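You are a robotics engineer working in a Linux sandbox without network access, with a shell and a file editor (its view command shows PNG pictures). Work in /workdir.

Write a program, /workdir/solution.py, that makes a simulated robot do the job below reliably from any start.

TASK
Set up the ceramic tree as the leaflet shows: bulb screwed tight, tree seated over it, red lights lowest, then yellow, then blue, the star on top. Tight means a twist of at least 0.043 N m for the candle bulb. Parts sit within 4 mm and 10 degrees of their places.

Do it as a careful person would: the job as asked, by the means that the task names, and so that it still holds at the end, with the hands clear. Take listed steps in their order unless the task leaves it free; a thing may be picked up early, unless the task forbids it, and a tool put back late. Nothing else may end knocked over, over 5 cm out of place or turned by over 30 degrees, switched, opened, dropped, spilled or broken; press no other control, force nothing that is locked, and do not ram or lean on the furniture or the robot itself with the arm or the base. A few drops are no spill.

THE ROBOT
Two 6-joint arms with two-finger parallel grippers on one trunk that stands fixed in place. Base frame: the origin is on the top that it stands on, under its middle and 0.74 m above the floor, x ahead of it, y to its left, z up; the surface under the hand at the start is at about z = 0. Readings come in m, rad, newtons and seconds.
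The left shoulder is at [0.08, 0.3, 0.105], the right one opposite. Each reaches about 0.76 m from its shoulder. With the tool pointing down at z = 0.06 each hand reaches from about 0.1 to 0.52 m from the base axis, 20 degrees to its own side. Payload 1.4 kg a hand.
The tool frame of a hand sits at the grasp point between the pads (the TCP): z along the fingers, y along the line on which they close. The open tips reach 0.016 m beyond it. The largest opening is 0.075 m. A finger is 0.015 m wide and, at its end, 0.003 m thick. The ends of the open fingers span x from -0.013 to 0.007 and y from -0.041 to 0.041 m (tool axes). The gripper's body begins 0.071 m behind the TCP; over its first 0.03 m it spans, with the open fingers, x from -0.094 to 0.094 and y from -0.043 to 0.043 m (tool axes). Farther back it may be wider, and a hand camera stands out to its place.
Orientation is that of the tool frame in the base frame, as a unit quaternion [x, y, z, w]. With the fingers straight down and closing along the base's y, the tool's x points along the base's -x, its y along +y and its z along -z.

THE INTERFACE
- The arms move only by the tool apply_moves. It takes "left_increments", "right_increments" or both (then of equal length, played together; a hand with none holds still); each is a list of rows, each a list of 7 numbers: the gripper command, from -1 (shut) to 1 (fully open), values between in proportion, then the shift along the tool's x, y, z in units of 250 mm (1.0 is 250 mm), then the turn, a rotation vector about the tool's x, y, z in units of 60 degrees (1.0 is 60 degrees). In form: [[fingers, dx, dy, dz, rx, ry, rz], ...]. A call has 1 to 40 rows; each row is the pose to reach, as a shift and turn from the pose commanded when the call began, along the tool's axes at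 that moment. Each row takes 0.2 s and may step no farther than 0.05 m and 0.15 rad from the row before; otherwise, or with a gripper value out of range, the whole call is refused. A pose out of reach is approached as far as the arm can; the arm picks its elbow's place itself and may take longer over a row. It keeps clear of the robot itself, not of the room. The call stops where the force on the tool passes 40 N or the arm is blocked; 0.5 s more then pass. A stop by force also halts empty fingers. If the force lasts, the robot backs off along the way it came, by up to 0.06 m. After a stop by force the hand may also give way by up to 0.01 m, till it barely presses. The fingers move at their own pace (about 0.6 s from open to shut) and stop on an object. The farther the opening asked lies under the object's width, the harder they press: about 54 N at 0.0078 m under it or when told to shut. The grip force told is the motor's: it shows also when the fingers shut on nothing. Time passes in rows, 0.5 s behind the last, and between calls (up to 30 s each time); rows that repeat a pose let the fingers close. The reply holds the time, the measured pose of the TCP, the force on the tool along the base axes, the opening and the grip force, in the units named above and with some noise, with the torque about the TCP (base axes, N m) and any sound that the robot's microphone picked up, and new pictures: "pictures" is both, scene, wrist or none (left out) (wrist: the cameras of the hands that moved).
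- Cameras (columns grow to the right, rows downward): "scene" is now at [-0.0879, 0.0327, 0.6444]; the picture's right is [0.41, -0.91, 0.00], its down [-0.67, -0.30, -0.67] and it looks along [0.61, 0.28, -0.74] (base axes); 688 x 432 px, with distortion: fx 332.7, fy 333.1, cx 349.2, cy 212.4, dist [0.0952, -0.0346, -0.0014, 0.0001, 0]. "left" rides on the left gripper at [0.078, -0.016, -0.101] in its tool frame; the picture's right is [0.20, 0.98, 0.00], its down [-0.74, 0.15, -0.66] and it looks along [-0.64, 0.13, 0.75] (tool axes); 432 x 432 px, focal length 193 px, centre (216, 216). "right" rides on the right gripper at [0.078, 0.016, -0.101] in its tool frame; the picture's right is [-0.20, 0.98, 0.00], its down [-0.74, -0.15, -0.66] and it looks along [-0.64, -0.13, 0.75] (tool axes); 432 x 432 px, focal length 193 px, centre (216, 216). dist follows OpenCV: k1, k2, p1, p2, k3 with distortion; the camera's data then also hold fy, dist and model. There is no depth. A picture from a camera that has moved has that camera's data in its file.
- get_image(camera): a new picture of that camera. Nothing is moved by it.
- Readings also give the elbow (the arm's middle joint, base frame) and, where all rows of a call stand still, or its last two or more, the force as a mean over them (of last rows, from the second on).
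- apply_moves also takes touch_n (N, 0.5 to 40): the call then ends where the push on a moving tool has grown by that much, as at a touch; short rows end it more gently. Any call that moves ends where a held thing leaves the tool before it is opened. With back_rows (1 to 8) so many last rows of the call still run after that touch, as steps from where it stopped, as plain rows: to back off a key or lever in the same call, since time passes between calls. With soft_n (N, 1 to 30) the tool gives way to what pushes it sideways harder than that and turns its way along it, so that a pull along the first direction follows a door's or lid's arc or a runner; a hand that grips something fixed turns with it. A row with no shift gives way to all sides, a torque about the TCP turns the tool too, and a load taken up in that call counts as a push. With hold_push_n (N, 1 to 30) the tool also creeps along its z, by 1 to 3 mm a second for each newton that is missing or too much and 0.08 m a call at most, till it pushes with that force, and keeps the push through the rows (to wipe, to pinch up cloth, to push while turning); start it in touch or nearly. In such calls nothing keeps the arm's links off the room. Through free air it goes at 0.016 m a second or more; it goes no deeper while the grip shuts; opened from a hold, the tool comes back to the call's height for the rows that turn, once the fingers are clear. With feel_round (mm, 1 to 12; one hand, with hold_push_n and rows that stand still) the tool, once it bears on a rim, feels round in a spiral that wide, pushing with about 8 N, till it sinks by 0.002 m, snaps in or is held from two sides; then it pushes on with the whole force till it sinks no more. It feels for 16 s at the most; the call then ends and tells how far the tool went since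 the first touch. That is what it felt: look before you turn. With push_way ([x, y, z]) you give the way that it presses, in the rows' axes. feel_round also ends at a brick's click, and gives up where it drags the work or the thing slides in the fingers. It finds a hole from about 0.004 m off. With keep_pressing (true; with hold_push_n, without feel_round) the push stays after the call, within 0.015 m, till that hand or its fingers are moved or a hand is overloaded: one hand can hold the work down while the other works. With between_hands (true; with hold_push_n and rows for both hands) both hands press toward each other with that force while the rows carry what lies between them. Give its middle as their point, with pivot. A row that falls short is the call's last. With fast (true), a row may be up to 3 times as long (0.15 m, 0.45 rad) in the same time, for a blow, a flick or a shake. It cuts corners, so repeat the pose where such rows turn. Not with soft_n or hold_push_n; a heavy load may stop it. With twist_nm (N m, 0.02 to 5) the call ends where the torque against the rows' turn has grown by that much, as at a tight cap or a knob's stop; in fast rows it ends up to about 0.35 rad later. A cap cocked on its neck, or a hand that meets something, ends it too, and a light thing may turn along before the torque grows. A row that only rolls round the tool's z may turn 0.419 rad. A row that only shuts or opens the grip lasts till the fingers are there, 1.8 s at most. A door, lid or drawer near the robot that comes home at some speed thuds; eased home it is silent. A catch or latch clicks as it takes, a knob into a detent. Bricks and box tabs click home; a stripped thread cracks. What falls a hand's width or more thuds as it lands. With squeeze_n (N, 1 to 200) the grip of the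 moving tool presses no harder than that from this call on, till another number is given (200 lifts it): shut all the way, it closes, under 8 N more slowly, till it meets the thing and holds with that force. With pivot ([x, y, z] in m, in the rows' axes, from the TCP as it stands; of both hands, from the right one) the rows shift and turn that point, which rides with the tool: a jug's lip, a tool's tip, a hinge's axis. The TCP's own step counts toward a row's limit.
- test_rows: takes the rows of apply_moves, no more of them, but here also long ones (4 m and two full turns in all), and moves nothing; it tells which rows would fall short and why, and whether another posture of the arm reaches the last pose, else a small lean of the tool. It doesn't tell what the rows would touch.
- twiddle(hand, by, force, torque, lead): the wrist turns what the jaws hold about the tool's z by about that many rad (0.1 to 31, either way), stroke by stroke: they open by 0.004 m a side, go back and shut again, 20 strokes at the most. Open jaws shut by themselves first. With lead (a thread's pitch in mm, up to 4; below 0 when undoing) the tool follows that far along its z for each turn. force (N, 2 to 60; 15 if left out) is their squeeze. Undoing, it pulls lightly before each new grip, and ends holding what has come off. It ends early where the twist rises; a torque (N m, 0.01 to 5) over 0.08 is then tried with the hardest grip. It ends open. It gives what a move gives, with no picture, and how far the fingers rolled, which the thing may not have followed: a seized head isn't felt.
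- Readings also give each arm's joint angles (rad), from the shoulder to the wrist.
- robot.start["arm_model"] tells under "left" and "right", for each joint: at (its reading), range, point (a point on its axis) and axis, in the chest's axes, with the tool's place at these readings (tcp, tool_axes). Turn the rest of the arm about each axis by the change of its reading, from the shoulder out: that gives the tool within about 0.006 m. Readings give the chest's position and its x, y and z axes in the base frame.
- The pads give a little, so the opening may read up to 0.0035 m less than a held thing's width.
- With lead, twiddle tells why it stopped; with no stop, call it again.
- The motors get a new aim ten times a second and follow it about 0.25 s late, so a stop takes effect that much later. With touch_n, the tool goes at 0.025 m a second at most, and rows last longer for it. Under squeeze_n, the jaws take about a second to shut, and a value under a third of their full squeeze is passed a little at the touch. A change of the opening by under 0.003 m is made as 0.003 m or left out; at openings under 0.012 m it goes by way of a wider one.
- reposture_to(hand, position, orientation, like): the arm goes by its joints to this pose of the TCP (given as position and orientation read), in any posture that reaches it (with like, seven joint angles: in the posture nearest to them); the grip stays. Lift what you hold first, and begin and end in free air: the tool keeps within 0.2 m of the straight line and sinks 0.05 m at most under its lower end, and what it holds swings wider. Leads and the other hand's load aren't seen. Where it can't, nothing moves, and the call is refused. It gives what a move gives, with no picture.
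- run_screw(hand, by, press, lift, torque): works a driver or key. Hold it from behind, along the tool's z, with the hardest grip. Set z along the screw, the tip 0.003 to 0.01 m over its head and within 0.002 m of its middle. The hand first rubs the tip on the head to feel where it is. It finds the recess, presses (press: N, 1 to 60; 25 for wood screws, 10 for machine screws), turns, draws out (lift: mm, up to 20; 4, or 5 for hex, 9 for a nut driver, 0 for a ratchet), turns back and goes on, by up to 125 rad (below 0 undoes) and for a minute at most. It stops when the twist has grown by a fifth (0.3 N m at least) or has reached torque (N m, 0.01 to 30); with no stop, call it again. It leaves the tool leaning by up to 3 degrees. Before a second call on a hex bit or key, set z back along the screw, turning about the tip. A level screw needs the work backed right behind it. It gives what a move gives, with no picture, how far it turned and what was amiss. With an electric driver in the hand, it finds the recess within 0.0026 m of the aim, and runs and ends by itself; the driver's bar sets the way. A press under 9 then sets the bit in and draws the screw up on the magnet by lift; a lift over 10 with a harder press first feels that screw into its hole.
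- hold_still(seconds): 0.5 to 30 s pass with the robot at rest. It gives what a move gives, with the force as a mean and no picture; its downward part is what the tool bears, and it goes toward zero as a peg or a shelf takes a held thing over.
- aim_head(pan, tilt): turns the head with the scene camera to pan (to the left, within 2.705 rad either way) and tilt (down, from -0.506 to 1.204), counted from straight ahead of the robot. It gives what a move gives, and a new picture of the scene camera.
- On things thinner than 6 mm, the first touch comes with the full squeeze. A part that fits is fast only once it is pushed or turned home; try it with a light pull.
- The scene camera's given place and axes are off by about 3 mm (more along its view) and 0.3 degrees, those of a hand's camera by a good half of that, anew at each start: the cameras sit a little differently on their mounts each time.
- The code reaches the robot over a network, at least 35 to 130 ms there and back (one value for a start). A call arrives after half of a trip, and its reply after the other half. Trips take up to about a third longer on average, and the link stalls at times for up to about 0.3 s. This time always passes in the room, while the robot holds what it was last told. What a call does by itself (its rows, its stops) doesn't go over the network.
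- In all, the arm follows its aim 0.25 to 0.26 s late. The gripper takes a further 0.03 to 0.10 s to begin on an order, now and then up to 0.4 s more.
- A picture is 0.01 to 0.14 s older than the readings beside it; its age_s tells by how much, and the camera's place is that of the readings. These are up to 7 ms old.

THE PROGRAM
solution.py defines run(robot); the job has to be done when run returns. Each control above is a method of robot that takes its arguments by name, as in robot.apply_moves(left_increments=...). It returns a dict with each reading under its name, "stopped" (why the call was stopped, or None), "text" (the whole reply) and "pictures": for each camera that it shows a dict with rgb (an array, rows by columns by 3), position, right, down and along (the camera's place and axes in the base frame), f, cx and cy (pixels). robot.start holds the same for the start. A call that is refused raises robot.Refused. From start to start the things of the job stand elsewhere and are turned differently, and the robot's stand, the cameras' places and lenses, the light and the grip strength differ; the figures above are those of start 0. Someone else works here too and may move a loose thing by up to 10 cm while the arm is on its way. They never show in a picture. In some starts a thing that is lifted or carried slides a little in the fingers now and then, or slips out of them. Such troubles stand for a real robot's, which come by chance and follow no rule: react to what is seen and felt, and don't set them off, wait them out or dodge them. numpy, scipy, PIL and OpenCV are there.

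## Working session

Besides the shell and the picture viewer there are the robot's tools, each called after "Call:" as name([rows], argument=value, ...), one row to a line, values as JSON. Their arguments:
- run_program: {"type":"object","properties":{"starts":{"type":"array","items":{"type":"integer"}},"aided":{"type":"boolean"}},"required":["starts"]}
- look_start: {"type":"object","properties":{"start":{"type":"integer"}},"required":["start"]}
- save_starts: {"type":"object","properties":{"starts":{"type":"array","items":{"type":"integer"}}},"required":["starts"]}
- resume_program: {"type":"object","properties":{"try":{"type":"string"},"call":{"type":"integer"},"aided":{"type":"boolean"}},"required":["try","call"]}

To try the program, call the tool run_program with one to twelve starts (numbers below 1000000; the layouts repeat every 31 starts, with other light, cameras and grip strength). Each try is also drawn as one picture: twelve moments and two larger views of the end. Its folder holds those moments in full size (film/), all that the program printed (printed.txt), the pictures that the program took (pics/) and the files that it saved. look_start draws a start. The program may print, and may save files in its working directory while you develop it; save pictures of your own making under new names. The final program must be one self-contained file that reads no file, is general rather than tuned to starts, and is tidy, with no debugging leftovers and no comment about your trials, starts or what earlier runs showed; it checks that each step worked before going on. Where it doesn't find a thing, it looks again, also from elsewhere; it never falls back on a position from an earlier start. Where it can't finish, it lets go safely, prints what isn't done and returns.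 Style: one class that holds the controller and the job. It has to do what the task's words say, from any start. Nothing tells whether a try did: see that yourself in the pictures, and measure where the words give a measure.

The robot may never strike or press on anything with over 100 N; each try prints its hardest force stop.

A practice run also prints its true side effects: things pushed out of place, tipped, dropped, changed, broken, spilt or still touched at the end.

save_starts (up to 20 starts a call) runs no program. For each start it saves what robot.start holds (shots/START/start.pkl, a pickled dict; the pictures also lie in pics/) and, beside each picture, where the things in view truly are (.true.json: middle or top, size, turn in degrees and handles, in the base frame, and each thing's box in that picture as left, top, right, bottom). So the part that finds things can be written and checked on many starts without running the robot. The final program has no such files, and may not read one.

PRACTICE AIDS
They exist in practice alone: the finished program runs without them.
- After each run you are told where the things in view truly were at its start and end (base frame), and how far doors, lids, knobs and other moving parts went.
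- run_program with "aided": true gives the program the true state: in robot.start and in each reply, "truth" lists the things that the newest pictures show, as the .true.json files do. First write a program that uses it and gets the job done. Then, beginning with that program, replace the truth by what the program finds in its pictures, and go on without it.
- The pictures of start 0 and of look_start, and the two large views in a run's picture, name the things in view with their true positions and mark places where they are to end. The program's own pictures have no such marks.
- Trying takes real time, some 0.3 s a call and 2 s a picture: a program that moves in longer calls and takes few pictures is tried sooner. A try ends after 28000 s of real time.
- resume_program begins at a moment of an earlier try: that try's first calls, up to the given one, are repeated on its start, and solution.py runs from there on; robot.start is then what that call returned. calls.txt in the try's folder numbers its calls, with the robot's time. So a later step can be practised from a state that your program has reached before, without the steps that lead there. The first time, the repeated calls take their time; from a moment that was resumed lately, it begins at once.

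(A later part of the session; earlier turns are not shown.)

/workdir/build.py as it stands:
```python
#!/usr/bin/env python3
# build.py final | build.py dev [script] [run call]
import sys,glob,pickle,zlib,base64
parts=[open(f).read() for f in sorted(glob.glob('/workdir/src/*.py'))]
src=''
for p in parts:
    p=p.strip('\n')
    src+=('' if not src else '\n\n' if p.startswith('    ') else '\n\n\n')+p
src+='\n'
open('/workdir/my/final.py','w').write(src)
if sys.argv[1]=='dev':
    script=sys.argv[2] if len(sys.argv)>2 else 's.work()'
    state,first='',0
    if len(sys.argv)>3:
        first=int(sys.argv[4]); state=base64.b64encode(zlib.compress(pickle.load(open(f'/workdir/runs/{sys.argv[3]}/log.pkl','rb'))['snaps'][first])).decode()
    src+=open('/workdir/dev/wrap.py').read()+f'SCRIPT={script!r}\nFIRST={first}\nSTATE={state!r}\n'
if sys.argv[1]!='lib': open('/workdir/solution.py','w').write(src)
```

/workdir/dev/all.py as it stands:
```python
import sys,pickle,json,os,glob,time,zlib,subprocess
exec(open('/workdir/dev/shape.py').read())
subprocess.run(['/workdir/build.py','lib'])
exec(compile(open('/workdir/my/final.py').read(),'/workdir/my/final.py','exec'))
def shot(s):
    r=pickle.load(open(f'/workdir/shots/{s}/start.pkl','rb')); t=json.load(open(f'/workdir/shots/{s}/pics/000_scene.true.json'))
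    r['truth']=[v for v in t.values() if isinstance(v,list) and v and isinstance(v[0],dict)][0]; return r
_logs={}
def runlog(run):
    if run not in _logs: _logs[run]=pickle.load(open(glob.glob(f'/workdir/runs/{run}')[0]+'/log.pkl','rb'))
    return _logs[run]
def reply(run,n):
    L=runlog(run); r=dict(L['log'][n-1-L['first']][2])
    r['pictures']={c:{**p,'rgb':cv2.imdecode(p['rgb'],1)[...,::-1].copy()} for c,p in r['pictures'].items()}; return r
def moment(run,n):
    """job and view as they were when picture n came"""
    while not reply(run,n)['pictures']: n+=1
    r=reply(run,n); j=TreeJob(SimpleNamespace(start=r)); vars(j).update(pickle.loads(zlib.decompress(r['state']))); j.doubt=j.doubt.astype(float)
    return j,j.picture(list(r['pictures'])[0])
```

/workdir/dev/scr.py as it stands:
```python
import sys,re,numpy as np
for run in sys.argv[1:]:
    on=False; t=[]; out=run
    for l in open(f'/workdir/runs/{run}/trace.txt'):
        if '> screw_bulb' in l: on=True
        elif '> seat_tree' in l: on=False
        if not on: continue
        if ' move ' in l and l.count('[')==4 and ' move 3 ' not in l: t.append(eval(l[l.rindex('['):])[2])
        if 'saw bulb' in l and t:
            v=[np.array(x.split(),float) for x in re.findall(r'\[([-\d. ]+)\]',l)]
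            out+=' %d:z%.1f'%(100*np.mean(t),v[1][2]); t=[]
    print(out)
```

```bash
cd /workdir; cat src/d_vision.py; cat dev/wrap.py; cat dev/fn.sh; cat dev/st.py; cat dev/ov.py
```

```text
# ---------------------------------------------------------------- pictures

def step(x, width):
    return 0.5 + 0.5 * np.tanh(x / width)


def make_view(picture):
    """A picture without distortion, and how well each pixel suits each colour."""
    rgb, f = np.asarray(picture['rgb'], np.float32), picture['f']
    centre = np.array([picture['cx'], picture['cy']]) - 0.5
    if picture.get('dist') is not None:
        lens = np.array([[f, 0, centre[0]], [0, picture['fy'], centre[1]], [0, 0, 1]])
        pinhole = np.array([[f, 0, centre[0]], [0, f, centre[1]], [0, 0, 1]])
        maps = cv2.initUndistortRectifyMap(lens, np.array(picture['dist'], float), None, pinhole,
                                           rgb.shape[1::-1], cv2.CV_32FC1)
        rgb = np.maximum(cv2.remap(rgb, *maps, cv2.INTER_CUBIC), 0)
    log = np.log(rgb + 8)
    reddish, bluish, light = log[..., 0] - log[..., 1], log[..., 2] - log[..., 1], log.mean(2)
    suits = np.zeros(rgb.shape[:2] + (12,), np.float32)
    suits[..., GREEN] = step(-0.02 - reddish, 0.12) * step(0.02 - bluish, 0.08)
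    suits[..., WHITE] = step(log[..., 2] - 4.5, 0.5) * step(0.24 - reddish, 0.12) \
        * step(reddish + 0.18, 0.15) * step(bluish + 0.36, 0.12)
    suits[..., DARK] = step(4.4 - light, 0.5) * step(0.36 - reddish, 0.12) \
        * step(reddish + 0.1, 0.1)
    suits[..., RED] = step(reddish + 0.5 * bluish - 0.52, 0.18)
    suits[..., YELLOW] = step(-0.65 - bluish, 0.3) * step(0.4 - reddish, 0.12)
    suits[..., BLUE] = step(bluish - 0.5 * reddish - 0.25, 0.25) * step(bluish, 0.1)
    suits[..., ORANGE] = step(-0.62 - bluish, 0.25) * step(reddish - 0.4, 0.12)
    suits[..., WOOD] = step(0.13 - reddish - 0.42 * bluish, 0.08) * step(-0.2 - bluish, 0.06) \
        * step(reddish - 0.08, 0.06)
    suits[..., BRASS] = step(-0.6 - bluish, 0.25) * step(0.6 - reddish, 0.12)
    suits[..., HOLE] = step(3.5 - log[..., 1], 0.6)
    suits[..., GLASS] = step(light - 4.3, 0.4) * step(0.2 - reddish, 0.08) \
        * step(bluish + 0.4, 0.12)
    axes = np.array([picture['right'], picture['down'], picture['along']]).T
    return SimpleNamespace(rgb=rgb, suits=suits, f=f, centre=centre,
                           told=pose(Rotation.from_matrix(axes).as_matrix(), picture['position']))


def project(view, points):
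    return points[..., :2] / np.maximum(points[..., 2:], 1e-4) * view.f + view.centre


def sample(image, uv):
    uv = uv.astype(np.float32)
    return cv2.remap(image, uv[..., 0], uv[..., 1], cv2.INTER_CUBIC,
                     borderMode=cv2.BORDER_REPLICATE)


def facing(points, faces):
    a, b, c = points[faces[:, 0]], points[faces[:, 1]], points[faces[:, 2]]
    normal = np.cross(b - a, c - a)
    return normal, (normal * a).sum(1)


def render(view, mesh):
    """Depth and colour of each pixel for a mesh given in the camera's frame."""
    height, width = view.rgb.shape[:2]
    normal, offset = facing(mesh.points, mesh.faces)
    drawn = np.flatnonzero((offset < -1e-14) & (mesh.points[mesh.faces, 2].max(1) > 0.01))
    corner = mesh.points[mesh.faces[drawn]]
    rows = project(view, corner)[..., 1]
    behind = corner[..., 2].min(1) < 1e-3
    top = np.where(behind, 0, np.ceil(rows.min(1)).clip(0, height)).astype(int)
    bottom = np.where(behind, height, np.ceil(rows.max(1)).clip(0, height)).astype(int)
    face, row = runs(top, bottom)
    y = (row - view.centre[1]) / view.f
    wall = np.cross(np.roll(corner, -1, 1), corner)[face]
    slope = np.where(np.abs(wall[..., 0]) < 1e-15, 1e-15, wall[..., 0])
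    cut = -(wall[..., 1] * y[:, None] + wall[..., 2]) / slope * view.f + view.centre[0]
    left = np.ceil(np.where(slope > 0, cut, 0).max(1).clip(0, width)).astype(int)
    right = np.ceil(np.where(slope < 0, cut, width).min(1).clip(0, width)).astype(int)
    span, column = runs(left, right)
    face = drawn[face[span]]
    x = (column - view.centre[0]) / view.f
    depth = offset[face] / (normal[face, 0] * x + normal[face, 1] * y[span] + normal[face, 2])
    nearest = np.full(height * width, 16 * 10 ** 6)
    np.minimum.at(nearest, row[span] * width + column,
                  (depth.clip(0, 9) * 1e5).astype(int) * 16 + mesh.colour[face])
    nearest = nearest.reshape(height, width)
    return (nearest // 16 * 1e-5).astype(np.float32), nearest % 16


def runs(first, last):
    """For ranges first[i]..last[i]: the index i and the value of each of their members."""
    count = np.maximum(last - first, 0)
    index = np.repeat(np.arange(len(count)), count)
    return index, np.arange(count.sum()) - (np.cumsum(count) - count - first)[index]


def outline(view, mesh, T, cover):
    """Points on the visible edges of a mesh at pose T, with the colours on both sides.

    cover holds the depth of whatever else stands in the picture.
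    """
    mesh = placed(mesh, T)
    depth, colour = render(view, mesh)
    front = facing(mesh.points, mesh.faces)[1] < 0
    a, b, one, two = mesh.edges.T
    drawn = (front[one] != front[two]) | (front[one] & (mesh.crease
                                                        | (mesh.colour[one] != mesh.colour[two])))
    edge = np.flatnonzero(drawn)
    start, way = mesh.points[a[edge]], mesh.points[b[edge]] - mesh.points[a[edge]]
    middle = start + way / 2
    length = np.linalg.norm(np.cross(way, middle), axis=1) / (middle ** 2).sum(1) * view.f
    total = np.r_[0, np.cumsum(length)]
    along = np.arange(0.5, total[-1], 1.5)
    index = np.searchsorted(total, along) - 1
    part = (along - total[index]) / length[index]
    points = start[index] + way[index] * part[:, None]
    uv = project(view, points)
    tangent = project(view, points + way[index] * 1e-3) - uv
    normal = tangent[:, ::-1] * [1, -1] / (np.linalg.norm(tangent, axis=1, keepdims=True) + 1e-12)
    size = np.array(depth.shape[::-1])

    def at(image, offset):
        column, row = np.rint(uv + offset * normal).clip(0, size - 1).astype(int).T
        return image[row, column]

    before, after = at(colour, -1.2), at(colour, 1.2)
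    seen = ((uv > 3) & (uv < size - 4)).all(1) & (points[:, 2] > 0.02)
    seen &= np.maximum(at(depth, -1.2), at(depth, 1.2)) > points[:, 2] - 0.001
    seen &= (before != after) | mesh.crease[edge[index]]
    if cover is not None:
        seen &= at(cover, 0) > points[:, 2]
    return SimpleNamespace(points=apply(inv(T), points[seen]), uv=uv[seen], normal=normal[seen],
                           before=before[seen], after=after[seen],
                           edge=edge[index][seen], part=part[seen])


def find_edges(view, line, reach):
    """For each outline point: the edge in the picture along its normal, and the trust in it."""
    offsets = np.arange(-2 * reach - 5, 2 * reach + 6) / 2
    uv = line.uv[:, None] + offsets[:, None] * line.normal[:, None]
    rgb = sample(view.rgb, uv)
    contrast = np.linalg.norm(rgb[:, 5:-3] - rgb[:, 3:-5], axis=2)
    size = np.array(view.rgb.shape[1::-1])
    column, row = np.moveaxis(np.rint(uv).clip(0, size - 1).astype(int), 2, 0)
    suits = view.suits[row, column, line.before[:, None]] \
        - view.suits[row, column, line.after[:, None]]
    change = np.maximum(suits[:, :-8], suits[:, 2:-6]) - np.minimum(suits[:, 8:], suits[:, 6:-2])
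    plain = (line.before == line.after) | (line.before == GLASS) | (line.after == GLASS)
    change = 2 * change.clip(0.3 * plain[:, None], 0.5)
    inner, offsets = contrast[:, 1:-1], offsets[5:-5]
    peak = (inner >= contrast[:, :-2]) & (inner > contrast[:, 2:])
    trust = peak * change[:, 1:-1] * np.minimum(inner / 12, 1)
    best = np.argmax(trust * np.sqrt(inner) * np.exp(-0.5 * (offsets / reach) ** 2), 1)
    each = np.arange(len(best))
    left, middle, right = (contrast[each, best + i] for i in range(3))
    fine = (0.25 * (right - left) / np.maximum(2 * middle - left - right, 1e-6)).clip(-0.3, 0.3)
    return line.uv + (offsets[best] + fine)[:, None] * line.normal, trust[each, best]


def edge_slopes(view, T, points, normal):
    """How far outline points move along their normals with a shift and turn of the thing."""
    seen = apply(T, points)
    pull = np.c_[normal, -(normal * seen[:, :2]).sum(1) / seen[:, 2]] * view.f / seen[:, 2:]
    pull = pull @ T[:3, :3]
    return np.c_[pull, np.cross(points, pull)]


def fit(view, mesh, expected, doubt, cover=None, start=None, reaches=(6, 3, 2)):
    """Fits a mesh to the picture's edges, from its expected pose in the camera's frame.

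    Gives the pose, its covariance, the number of outline points, the share of them that was found
    and how unlikely the pose was beforehand; None if the mesh is out of sight.
    """
    prior = np.linalg.inv(doubt)
    T = expected if start is None else start
    for reach in reaches:
        line = outline(view, mesh, T, cover)
        if len(line.uv) < 12:
            return None
        found, trust = find_edges(view, line, reach)
        for scale in np.geomspace(reach, max(reach / 5, 0.5), 5):
            miss = ((found - project(view, apply(T, line.points))) * line.normal).sum(1)
            weight = trust / (1 + (miss / scale) ** 2) / max(1, len(miss) / 100) / 0.6 ** 2
            slopes = edge_slopes(view, T, line.points, line.normal)
            information = slopes.T @ (slopes * weight[:, None]) + prior
            pull = slopes.T @ (weight * miss) - prior @ between(expected, T)
            T = T @ twist(np.linalg.solve(information, pull))
    share = np.mean(np.minimum(2 * trust, 1) * np.exp(-0.5 * (miss / 0.8) ** 2))
    change = between(expected, T)
    return SimpleNamespace(pose=T, doubt=np.linalg.inv(information), count=len(miss), share=share,
                           surprise=math.sqrt(change @ prior @ change))


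def fit_error(view, T, small):
    """Covariance of what a fit at the pose T may be off beyond its edges' scatter."""
    ray = T[:3, :3].T @ T[:3, 3]
    across = unit(np.cross(ray, UP))
    error = spread(0, 0, 0, 0.2, 0.2, 0.2)
    error[:3, :3] = np.eye(3) * (ray @ ray) * (0.2 / view.f) ** 2
    error[:3, :3] += np.outer(ray, ray) * (0.02 if small else 0.006) ** 2
    error[3:, 3:] += np.outer(across, across) * small * (4 * DEG) ** 2
    return error


def slide(view, mesh, T, doubt, cover):
    """Slides the outline over the picture as far as the doubt allows: the best score and pose."""
    line = outline(view, mesh, T, cover)
    if len(line.uv) < 12:
        return -1, T
    slopes = edge_slopes(view, T, np.tile(line.points.mean(0), (2, 1)), np.eye(2))
    scatter = slopes @ doubt @ slopes.T + np.eye(2)
    wide, high = np.minimum(1.5 * np.sqrt(np.diag(scatter)), 30).astype(int)
    shifts = 2 * np.mgrid[-wide:wide + 1, -high:high + 1].reshape(2, -1).T
    some = np.linspace(0, len(line.uv) - 1, min(len(line.uv), 200)).astype(int)
    score = -0.004 * (shifts @ np.linalg.inv(scatter) * shifts).sum(1)
    for side in (-1, 1):
        uv = np.rint(line.uv + 2 * side * line.normal)[some].astype(int) + shifts[:, None]
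        column, row = np.moveaxis(uv.clip(0, np.array(view.rgb.shape[1::-1]) - 1), 2, 0)
        score += side / 2 * (view.suits[row, column, line.after[some]]
                             - view.suits[row, column, line.before[some]]).mean(1)
    shift = shifts[score.argmax()]
    return score.max(), T @ twist(doubt @ slopes.T @ np.linalg.solve(scatter, shift))


def match(view, mesh, expected, doubt, cover):
    """The best fit of a mesh within the doubt about its pose; None if it is out of sight."""
    count = int(min(2.5 * math.sqrt(doubt[5, 5]), math.pi / 4 + 0.01) / (7.5 * DEG))
    fits = []
    for turn in np.arange(-count, count + 1) * 7.5 * DEG:
        start = slide(view, mesh, expected @ pose(rz(turn)), doubt, cover)[1]
        fits.append(fit(view, mesh, expected, doubt, cover, start))
    return max(filter(None, fits), key=lambda f: f.share - 0.002 * f.surprise ** 2, default=None)


def search(view, camera, marks, yaws, count):
    """The likeliest poses on the table of a thing with coloured marks (x, y, z, radius, colour)."""
    cell, low = 3 * MM, np.array([0.05, -0.42])
    places = low + cell * np.moveaxis(np.mgrid[:320, :300], 0, 2)
    layers = {}
    for z, radius, colour in {tuple(mark[2:]) for mark in marks}:
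        seen = apply(inv(camera), np.dstack([places, np.full(places.shape[:2], z * MM)]))
        uv = project(view, seen).astype(np.float32)
        flat = cv2.remap(view.suits[..., colour].copy(), uv[..., 0], uv[..., 1], cv2.INTER_LINEAR)
        near, far = (cv2.GaussianBlur(flat, None, size * radius * MM / cell) for size in (0.5, 1.6))
        layers[z, radius, colour] = near - far
    scores = np.zeros((len(yaws),) + places.shape[:2], np.float32)
    for score, yaw in zip(scores, yaws):
        for mark in marks:
            shift = np.rint(rz(yaw)[:2, :2] @ mark[:2] * MM / cell).astype(int)
            score += np.roll(layers[tuple(mark[2:])], -shift, (0, 1))
    found = []
    for _ in range(count):
        k, i, j = np.unravel_index(scores.argmax(), scores.shape)
        found.append(pose(rz(yaws[k]), (*places[i, j], 0)))
        scores[max(k - 3, 0):k + 4, max(i - 8, 0):i + 9, max(j - 8, 0):j + 9] = -1
    return found


# ================= development wrapper =================
import pickle, traceback, base64, zlib, time
TRUE_NAME={'foot':'tree foot','tree':'glazed tree','bulb':'candle bulb','star':'tree star','board':'peg light board'}
class Dev(TreeJob):
    def __init__(s,robot):
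        s._log=[]; s._n=0; s._lines=[]; s._snaps={}; s._pics=0; s._sights=[]; s._brief=[]
        super().__init__(robot)
    def note(s,*a,brief=False):
        line='%d '%s._n+' '.join(str(x) for x in a); s._lines.append(line)
        if brief: s._brief.append(line)
    def state(s): return pickle.dumps({k:v for k,v in vars(s).items() if k[0]!='_' and k not in('robot','reply')})
    def call(s,control,**k):
        s._n+=1
        super().call(control,**k)
        r={a:b for a,b in s.reply.items() if not a.startswith(('right','chest')) and a not in('pictures','text')}
        extra=[l for l in s.reply['text'].split('\n') if l and not l.startswith(('left','right','chest','head','time','truth'))]
        if extra and control!='get_image' and control!='aim_head': s.note('TEXT',extra,brief=True)
        r['pictures']={c:{**p,'rgb':cv2.imencode('.jpg',np.ascontiguousarray(p['rgb'][...,::-1]),[cv2.IMWRITE_JPEG_QUALITY,96,cv2.IMWRITE_JPEG_SAMPLING_FACTOR,cv2.IMWRITE_JPEG_SAMPLING_FACTOR_444])[1]} for c,p in s.reply.get('pictures',{}).items()}
        s._pics+=len(r['pictures'])
        r['q']=s.q
        if r['pictures']:
            d=pickle.loads(s.state()); d['doubt']=d['doubt'].astype(np.float32); r['state']=zlib.compress(pickle.dumps(d),1)
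        s._log.append((control,{a:b for a,b in k.items() if a!='left_increments'},r))
    def follow(s,path,free=True):
        q0=s.q; out=super().follow(path,free); s._log[-1][2].update(goal=path[-1],command=s.command,free=free)
        s.note('  move',len(path),'by',np.round((forward(path[-1])-forward(q0))[:3,3]*1000,1),'err',np.round((forward(path[-1])-forward(s.q))[:3,3]*1000,1),'bias',np.round(s.bias*1000).astype(int),'' if free else s.reply['left_torque']); return out
    def true(s,name):
        T=s.place(name); m=MESHES[KIND[name]].points; c=apply(T,[0,0,{'tree':0.0936,'foot':0.027,'board':0.008,'bulb':0.0247,'star':0.029}.get(name,0.0165)])
        ts=[t for t in s.reply.get('truth',[]) if t['name']==TRUE_NAME.get(name,'peg light')]
        if not ts: return None
        t=min(ts,key=lambda t:np.linalg.norm(t['centre']-c))
        return np.round((c-t['centre'])*1000,1),round(wrap(yaw_of(T)/DEG-t['yaw'],90)),round(tilt_of(T)/DEG,1),t['tilt']
    def short(s):
        s._short=1; s.work()
    def screw_bulb(s):
        if not hasattr(s,'_short'): return TreeJob.screw_bulb(s)
        s.let_go(0.036); s.back_off(0.06)
    def next_step(s):
        if not(hasattr(s,'_short') and s.parent['foot']=='tree' and s.seats): return super().next_step()
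    def sight(s,view,name,slack=0):
        f=super().sight(view,name,slack)
        if not f: s.note(' sight',view.camera,name,'none')
        elif not f.good: s.note(' sight',view.camera,name,'BAD sh %.2f n %d sur %.1f'%(f.share,f.count,f.surprise),'slack'*bool(np.any(slack)),np.round(f.change/np.repeat([MM,DEG],3),1))
        return f
    def believe(s,f):
        super().believe(f)
        if hasattr(f,'share'): s.note(' saw',f.name,'sh %.2f n %d sur %.1f'%(f.share,f.count,f.surprise),'SLACK'*bool(np.any(f.slack)),np.round(f.change/np.repeat([MM,DEG],3),1),'at',np.round(s.spot(f.name)*1000,1),'err',*(s.true(f.name) or ()))
def traced(name):
    g=getattr(Dev,name)
    def f(s,*a,**k):
        if name in STEPS: s._snaps[s._n]=s.state()
        s.note('>',name,*[x for x in a if isinstance(x,(str,int))],'t=%.0f'%s.reply['time'])
        try: return g(s,*a,**k)
        except RuntimeError as e:
            if not hasattr(e,'told'): e.told=1; s.note('SETBACK',name,e,brief=True)
            raise
    setattr(Dev,name,f)
STEPS=[n for n in 'fetch_foot fetch_tree set_bulb screw_bulb seat_tree set_light turn_tree set_star recover inspect'.split() if hasattr(TreeJob,n)]
for _n in STEPS+[n for n in 'survey close_in shut let_go drag pick insert travel'.split() if hasattr(TreeJob,n)]: traced(_n)
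def run(robot):
    np.set_printoptions(precision=2,suppress=True,linewidth=200)
    s=Dev(robot); t0=time.process_time()
    try:
        if STATE: vars(s).update(pickle.loads(zlib.decompress(base64.b64decode(STATE)))); s._n=FIRST; s.read(robot.start)
        exec(SCRIPT,{**globals(),"s":s})
    except Exception: s.note(traceback.format_exc()[-700:],brief=True)
    pickle.dump(dict(log=s._log,snaps=s._snaps,first=FIRST),open('log.pkl','wb')); open('trace.txt','w').write('\n'.join(s._lines)+'\n')
    print('\n'.join(l[:300 if i<len(s._brief)-1 else 800] for i,l in enumerate(s._brief))[-1200:]); print('calls',s._n,'pics',s._pics,'cpu %.0f'%(time.process_time()-t0))
trc () 
{ 
    awk -v a=$2 -v b=$3 '$1>=a && $1<=b' runs/$1/trace.txt | sed 's/ \+/ /g; s/bias.*//' | cut -c1-150
}
import sys,re,numpy as np
for run in sys.argv[1:]:
    S={}; bad=[]
    for l in open(f'/workdir/runs/{run}/trace.txt'):
        m=re.match(r'(\d+)  saw (\w+).*? sh (\S+) n (\d+) sur (\S+) (SLACK)?',l)
        if m:
            S.setdefault(m[2],[]).append((float(m[3]),float(m[5])))
            if m[6]: bad.append(m[1]+' '+m[2]+' SLACK')
        m=re.match(r'(\d+)  sight (\w+) (\w+).*?(BAD sh (\S+) n \d+ sur (\S+)|none)',l)
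        if m and int(m[1])>2 and 'slack' not in l: bad.append(f'{m[1]} {m[2][0]}:{m[3]} {m[5]}/{m[6]}')
    print(run,' '.join('%s %d/%d s%.1f/%.1f'%(k[:4],100*np.min(v,0)[0],100*np.median(v,0)[0],np.median(v,0)[1],np.max(v,0)[1]) for k,v in S.items()))
    if bad: print('   ',', '.join(bad)[:400])
# ov.py run cols size n:name[:full] ...
exec(open('/workdir/dev/all.py').read())
run,cols,size=sys.argv[1],int(sys.argv[2]),int(sys.argv[3]); ims=[]
for a in sys.argv[4:]:
    n,*rest=a.split(':'); j,v=moment(run,int(n))
    if not rest: im=(255*(v.rgb[...,::-1].clip(0,255)/255)**0.8).astype(np.uint8); txt=a
    else:
        for name in rest[0].replace('_',' ').split(','):
            f=j.sight(v,name); own=[name]+[p for p in j.riders(name) if p in HOLES]; m=j.mesh(own,name); cv=j.cover(v,own)
            T=f.pose if f and 'e' not in rest[1:] else inv(j.place(v.camera))@j.place(name)
            if f and f.good: j.believe(f)
        box=(0,0)+v.rgb.shape[1::-1] if 'f' in rest[1:] else None
        l=outline(v,m,T,cv); ext=max(np.ptp(l.uv,axis=0))+20 if box is None else max(box)
        im=draw(v,m,T,cv,sc=size/ext,box=box); txt=a+(' %.2f'%f.share if f else '')
    if v.camera=='left': im=im[::-1,::-1] if j.place('left')[2,1]>0 else im
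    im=np.ascontiguousarray(im); cv2.putText(im,txt,(3,14),0,0.5,(0,255,255),1); ims.append(im)
mont(ims,cols,size)
```

```bash
cd /workdir; ls runs | tail -30; python3 dev/st.py $(ls runs | grep ^020); python3 dev/scr.py $(ls runs | grep ^020) | cut -c1-260
```

```text
008_start8
009_start8
010_start8
011_start8
012_start8
013_start8
014_start8
015_start8
016_start8
017_start8
018_start1
018_start2
018_start3
018_start8
019_start1
019_start10
019_start12
019_start4
019_start5
019_start6
019_start7
019_start9
020_start11
020_start13
020_start14
020_start15
020_start16
020_start17
020_start18
020_start20
020_start11 boar 72/80 s0.9/1.7 foot 78/81 s0.7/1.5 tree 42/62 s1.3/5.9 bulb 84/88 s0.7/1.1 red 69/85 s1.2/3.1
    342 tree SLACK, 357 l:tree 0.18/1.3, 360 s:tree 0.39/2.0, 360 tree SLACK, 365 l:tree 0.71/6.7, 365 tree SLACK, 379 tree SLACK, 387 l:tree 0.39/3.6, 387 tree SLACK, 395 l:tree 0.24/2.9, 397 s:tree 0.39/5.3, 397 tree SLACK, 408 l:tree 0.30/3.4, 415 tree SLACK, 421 l:tree 0.31/4.0, 434 l:tree 0.30/3.7
020_start13 boar 59/75 s0.8/1.5 foot 56/81 s0.5/1.8 tree 41/60 s0.8/3.0 bulb 80/88 s0.7/1.1 red 72/85 s0.8/2.4
    193 s:tree 0.30/1.6, 217 s:foot 0.42/0.2, 222 s:foot 0.44/0.1, 226 s:foot 0.44/0.1, 230 s:foot 0.49/0.1, 236 s:foot 0.44/0.2, 298 l:tree 0.34/0.5, 311 l:tree 0.35/0.4, 324 l:tree 0.34/0.7, 337 l:tree 0.34/0.6, 350 l:tree 0.33/0.5
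020_start14 boar 55/83 s0.7/2.1 foot 78/83 s0.5/1.8 tree 55/70 s0.8/3.3 bulb 80/87 s0.7/1.2 red 69/89 s1.1/2.3 yell 52/87 s0.6/1.5 blue 69/87 s0.8/2.2 star 73/80 s0.8/1.6
020_start15 boar 43/81 s0.8/1.8 foot 74/82 s0.6/2.0 tree 56/65 s0.9/2.8 bulb 57/87 s1.7/3.6 red 59/82 s1.4/3.1 yell 64/79 s0.9/2.1 blue 67/84 s0.9/2.7 star 65/78 s0.5/1.7
    441 l:yellow 0.46/0.8, 702 star SLACK
020_start16 boar 71/79 s0.7/2.0 foot 78/81 s0.6/1.5 tree 55/66 s1.1/3.9 bulb 75/89 s0.8/1.5 red 70/83 s1.0/1.8
    298 l:tree 0.21/3.5, 300 s:tree 0.39/3.6, 300 s:tree 0.16/3.4, 300 s:tree 0.24/1.4, 303 l:tree 0.31/2.5, 305 l:tree 0.17/1.4, 311 l:tree 0.32/3.8, 313 l:tree 0.16/1.3, 319 l:tree 0.30/3.0, 321 l:tree 0.15/0.9, 327 l:tree 0.27/3.4, 329 l:tree 0.17/1.7, 335 l:tree 0.28/3.0
020_start17 boar 68/82 s0.7/4.0 foot 78/84 s0.5/1.6 tree 61/70 s0.9/3.6 bulb 51/88 s0.8/5.4 red 66/86 s1.0/2.7 yell 78/89 s0.6/1.3 blue 56/85 s0.9/2.7 star 68/78 s1.1/1.3
020_start18 boar 43/74 s0.8/2.1 foot 70/79 s0.8/2.1 tree 48/65 s1.0/5.7 bulb 55/77 s3.5/5.7 red 59/74 s1.6/3.8 yell 51/81 s1.2/2.0 blue 56/75 s1.6/3.4
    6 l:foot 0.13/1.3, 8 s:tree None/None, 8 s:tree 0.10/2.5, 8 s:tree 0.08/1.3, 8 s:tree 0.06/0.8, 10 s:foot 0.15/0.5, 10 foot SLACK, 337 l:tree 0.18/1.8, 341 tree SLACK, 344 l:tree 0.74/7.5, 358 l:tree 0.59/7.6, 364 l:tree 0.70/7.2, 372 l:tree 0.64/6.6, 385 tree SLACK, 786 l:board 0.40/0.5
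020_start20 boar 50/73 s0.8/1.4 foot 76/79 s0.6/1.9 tree 49/62 s0.9/2.8 bulb 75/82 s1.1/2.0 red 51/72 s1.8/3.7 yell 53/73 s1.2/2.8 blue 54/74 s1.6/3.2
    435 l:yellow 0.47/1.9, 470 l:yellow 0.48/0.7
020_start11 3:z47.0 2:z46.0 4:z45.0 3:z44.3 6:z43.4 4:z42.8 5:z41.9 13:z41.4
020_start13 4:z47.0 3:z46.0 4:z45.2 5:z44.5 3:z43.8 3:z42.8 5:z41.8 15:z41.3
020_start14 0:z47.0 6:z46.3 4:z45.4 4:z44.5 4:z43.6 3:z42.9 4:z42.1 14:z41.4
020_start15 3:z49.0 3:z46.4 2:z46.4 0:z44.6 2:z46.2 5:z43.5 0:z42.0 15:z42.3
020_start16 3:z47.1 5:z46.2 2:z45.2 4:z44.4 4:z43.5 3:z42.7 5:z41.9 17:z41.8
020_start17 2:z47.2 1:z46.4 2:z45.6 3:z44.7 6:z46.0 4:z43.8 3:z42.5 7:z41.7 23:z41.3
020_start18 4:z49.2 5:z48.7 3:z45.8 5:z47.5 4:z47.7 5:z43.6 4:z43.1 15:z43.4 26:z41.5
020_start20 4:z46.7 2:z45.4 4:z44.8 4:z43.9 3:z43.3 5:z44.3 2:z42.0 15:z41.0
```

```bash
cd /workdir; . dev/fn.sh; grep -n "> \(seat_tree\|set_light\|turn_tree\|recover\)\|SETBACK" runs/020_start11/trace.txt | head -30; cat dev/all.py
```

```text
204:164 > seat_tree t=372
290:240 > set_light 4 t=488
334:272 > set_light 4 t=540
389:314 > set_light 4 t=608
390:314 > turn_tree t=608
445:358 SETBACK travel the tree has moved
446:358 > recover t=687
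457:363 > set_light 4 t=696
499:395 SETBACK insert the tree is not seen where it should be
500:395 > recover t=745
511:400 > set_light 4 t=755
523:408 SETBACK insert the tree is not seen where it should be
524:408 > recover t=766
534:413 > set_light 4 t=775
546:421 SETBACK insert the tree is not seen where it should be
547:421 > recover t=786
557:426 > set_light 4 t=795
569:434 SETBACK insert the tree is not seen where it should be
570:434 > recover t=806
import sys,pickle,json,os,glob,time,zlib,subprocess
exec(open('/workdir/dev/shape.py').read())
subprocess.run(['/workdir/build.py','lib'])
exec(compile(open('/workdir/my/final.py').read(),'/workdir/my/final.py','exec'))
def shot(s):
    r=pickle.load(open(f'/workdir/shots/{s}/start.pkl','rb')); t=json.load(open(f'/workdir/shots/{s}/pics/000_scene.true.json'))
    r['truth']=[v for v in t.values() if isinstance(v,list) and v and isinstance(v[0],dict)][0]; return r
_logs={}
def runlog(run):
    if run not in _logs: _logs[run]=pickle.load(open(glob.glob(f'/workdir/runs/{run}')[0]+'/log.pkl','rb'))
    return _logs[run]
def reply(run,n):
    L=runlog(run); r=dict(L['log'][n-1-L['first']][2])
    r['pictures']={c:{**p,'rgb':cv2.imdecode(p['rgb'],1)[...,::-1].copy()} for c,p in r['pictures'].items()}; return r
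def moment(run,n):
    """job and view as they were when picture n came"""
    while not reply(run,n)['pictures']: n+=1
    r=reply(run,n); j=TreeJob(SimpleNamespace(start=r)); vars(j).update(pickle.loads(zlib.decompress(r['state']))); j.doubt=j.doubt.astype(float)
    return j,j.picture(list(r['pictures'])[0])
```

```bash
cd /workdir; . dev/fn.sh; trc 020_start11 314 366
```

```text
314 saw tree sh 0.62 n 648 sur 2.6 [-0.5 -0.2 -0.2 0.1 -0. -0.7] at [514.9 190.6 38.3] err [-4. 3.4 -0.1] 2 0.7 1
314 saw red light 1 sh 0.73 n 61 sur 3.1 [ 6.7 -2.9 3.6 1.9 5.3 1.4] at [462.8 136.1 49.5] err [-4.6 1.6 1. ] 3 2.1 1
314 > set_light 4 t=608
314 > turn_tree t=608
314 > close_in tree t=608
314 > travel tree t=608
315 move 29 by [ 0.6 72.4 149.9] err [-0.5 0.8 2.2] 
316 saw tree sh 0.72 n 475 sur 2.8 [ 0.3 -0.4 -1.4 0.1 0. -1. ] at [514.9 190.2 38.3] err [-4. 3.1 -0.1] 1 0.7 1
317 move 2 by [ 1.7 3.7 12.8] err [ 1.3 -0.1 -0.2] 
318 move 2 by [22.3 1.2 -6.7] err [ 0.1 -0.7 -1.2] 
319 move 2 by [20.5 0.6 -9.5] err [ 1.5 -0.1 -0.2] 
320 move 2 by [ 21.1 1.1 -10.1] err [ 0.5 1.2 -0.5] 
321 move 4 by [-0.5 0.7 -1. ] err [-0.2 -0.1 -0.8] 
322 saw tree sh 0.67 n 474 sur 2.1 [-0.1 -0.8 -0.2 0.1 -0. -0.7] at [515. 190.1 38.3] err [-3.9 3. -0.1] 1 0.7 1
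323 move 7 by [ 3.4 -14.4 -32. ] err [-0.2 -0.5 1.9] 
324 move 4 by [-0. -0.4 1.9] err [-0.7 -0.5 -1.7] 
325 move 4 by [-0.7 -0.5 -1.7] err [-0.2 -0.2 1.2] 
326 saw tree sh 0.60 n 712 sur 2.2 [-0.3 -2. -0.2 -0.2 -0.1 -0.7] at [515.1 189.9 38.3] err [-3.8 2.9 -0.1] 1 0.7 1
327 move 4 by [-0.8 -1.3 1.4] err [ 0.1 -1. -0.4] 
328 move 4 by [ 0.2 -1. -0.4] err [-0.1 0.1 -0.1] 
329 saw tree sh 0.63 n 696 sur 1.5 [ 0.4 -0.3 -0.6 0. -0.1 -0.4] at [515.1 189.9 38.2] err [-3.7 2.8 -0.2] 1 0.7 1
329 > shut tree t=634
331 move 11 by [0.7 1.7 2.9] err [-2.4 4.8 -1.6] 
332 saw tree sh 0.60 n 664 sur 2.8 [ 0.8 -4.9 1.3 0.5 0.6 9.8] at [516.8 186. 38.4] err [-5. 3.5 -1.1] 0 1.2 1
333 move 12 by [-2.6 7.1 0.1] err [-1.9 -1.4 -1. ] 
334 saw tree sh 0.61 n 699 sur 3.6 [ 5.3 0.7 1. -1.1 0.7 14.1] at [520. 189.5 38.5] err [-4.3 -0.4 -1.9] 0 0.4 0
335 move 11 by [-4.3 0.5 -1.8] err [0.7 0.2 0.7] 
336 saw tree sh 0.59 n 693 sur 2.5 [-1.4 2.7 -0.7 -0.3 0.7 11.9] at [517.7 189.7 38.4] err [-3. 0.8 -0. ] 0 0.7 1
337 move 11 by [ 0. -2.1 -2.1] err [ 0.5 -2.2 -2.2] 
338 saw tree sh 0.58 n 696 sur 2.3 [ 2.7 -0.4 1.2 -0.1 0.1 11.9] at [517.6 191.9 38.6] err [-3.3 0.2 -1.8] 1 0.8 0
338 > let_go t=652
339 move 3 by [0. 0. 0.] err [-0.4 -0.6 -0.1] 
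341 move 12 by [-13.2 -14.1 45. ] err [-0.1 -0.3 -1.8] 
342 saw tree sh 0.61 n 357 sur 5.8 SLACK [ 3.9 -6.3 9.6 -0.3 0.2 22.5] at [520.7 200.1 28.3] err [ -1.3 7.2 -11.1] 23 0.1 1
342 > pick red light 4 45 t=659
342 > close_in board t=659
342 > travel board t=659
343 move 17 by [-229.3 -46.3 -181.6] err [0.6 0.2 1.1] 
344 move 4 by [-0.7 1.2 -1.4] err [0.5 0.3 0.9] 
345 saw board sh 0.80 n 816 sur 0.4 [ 0.3 -0.4 -0. -0.1 -0. 0. ] at [318.6 80.3 -0.1] err [-4.3 2.4 -0.1] 0 0.2 0
346 move 6 by [ 9.5 -7. -26.1] err [-0.5 -1.3 0.2] 
347 saw board sh 0.80 n 793 sur 0.5 [ 0. 0.1 0.3 -0.1 0. -0. ] at [318.6 80.3 -0.1] err [-4.3 2.4 -0.1] 0 0.2 0
348 move 5 by [ 5.7 -6.4 -17.4] err [-0.8 -0.6 -0.2] 
349 move 4 by [-0.8 -0.6 -0.2] err [-0.1 -0.2 -0.2] 
350 saw board sh 0.79 n 753 sur 1.4 [ 0.6 1. -0. -0.1 -0.1 -0.2] at [318.6 80.3 -0.1] err [-4.4 2.4 -0.1] 0 0.2 0
350 > shut red light 4 45 t=674
352 saw board sh 0.76 n 735 sur 1.1 [-0.3 -0.4 -0.1 -0.1 0. -0.1] at [318.6 80.3 -0.1] err [-4.4 2.4 -0.1] 0 0.2 0
352 saw red light 4 sh 0.74 n 45 sur 1.3 [ 0.1 -1.2 0.4 -0.4 1. 0.1] at [287.6 123.8 6. ] err [-3.5 1.7 0.5] -1 0.6 0
353 move 10 by [ 0.2 0.1 20. ] err [ 1.5 -0.3 2.3] 
354 move 7 by [ 0.4 0.3 40. ] err [ 1.6 -0.5 1.9] 
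355 saw board sh 0.83 n 773 sur 0.6 [ 0.5 0.4 -0.1 -0. 0. -0.1] at [318.6 80.3 -0.1] err [-4.4 2.4 -0.1] 0 0.2 0
355 saw red light 4 sh 0.79 n 58 sur 1.0 [-1.5 1.2 -0.7 0.6 -0.8 0.1] at [284.5 124.6 62. ] err [-3.4 1.6 0.5] -1 0.4 0
355 > insert red light 4 tree t=683
355 > travel tree t=683
356 move 4 by [80.7 23.4 12.6] err [-2.1 2. -0.9] 
357 sight left tree BAD sh 0.18 n 410 sur 1.3 [ 1.7 -0.2 1.4 0. 0.2 0.1]
357 sight left tree BAD sh 0.74 n 369 sur 7.6 slack [ -2.1 3.8 10.7 -0.1 0.7 -22.7]
358 move 3 by [-42.7 -11.9 -5.6] err [-2.4 -2.3 0.9] 
358 SETBACK travel the tree has moved
358 > recover t=687
359 move 12 by [-17.5 9.3 45. ] err [-1.6 0.2 1.9] 
360 sight scene tree BAD sh 0.39 n 155 sur 2.0 [-2.2 -1.2 1.1 -0.2 -0.2 -0. ]
360 saw tree sh 0.66 n 163 sur 2.6 SLACK [ -4.3 1.3 6.4 0.1 0.2 -22.9] at [529.3 198.3 28.3] err [ 7.3 5.6 -11.1] 0 0.2 1
360 > survey t=691
360 > travel t=691
361 move 7 by [-44.5 139.4 55. ] err [ 0.9 -0.6 -2.2] 
362 saw board sh 0.81 n 365 sur 0.8 [ 1.1 0.4 0.9 -0. 0.1 0. ] at [318.3 80.3 -0.1] err [-4.6 2.3 -0.1] 0 0.2 0
362 saw tree sh 0.74 n 342 sur 1.6 [1.3 5.5 5.2 0.2 0.1 0.2] at [529. 198.1 28.4] err [ 7.1 5.5 -11. ] 0 0.2 1
363 saw board sh 0.81 n 484 sur 1.5 [-0.1 -0.2 1.1 0.2 -0.2 0.4] at [318.4 80.3 -0.1] err [-4.6 2.3 -0.1] 0 0.2 0
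363 saw tree sh 0.60 n 150 sur 4.8 [-6.9 0.8 0.5 -0.3 -0.1 -0.2] at [529.4 196.5 28.6] err [ 7.5 3.8 -10.8] 1 0.2 1
363 > set_light 4 t=696
363 > insert red light 4 tree t=696
363 > travel tree t=696
364 move 6 by [127.8 -32.1 -56.6] err [ 0.8 1.1 -0.8] 
365 sight left tree BAD sh 0.71 n 493 sur 6.7 [ 1.5 9.5 8.9 0.4 0.5 -0.2]
365 saw tree sh 0.72 n 517 sur 5.9 SLACK [ 1.5 9.4 9. 0.2 0.5 -0.2] at [523.9 193.1 28.9] err [ 2.3 0.6 -10.5] 0 0.4 1
366 move 2 by [ 18.4 -7.3 -10.5] err [ 0.4 -0.5 -1. ] 
```

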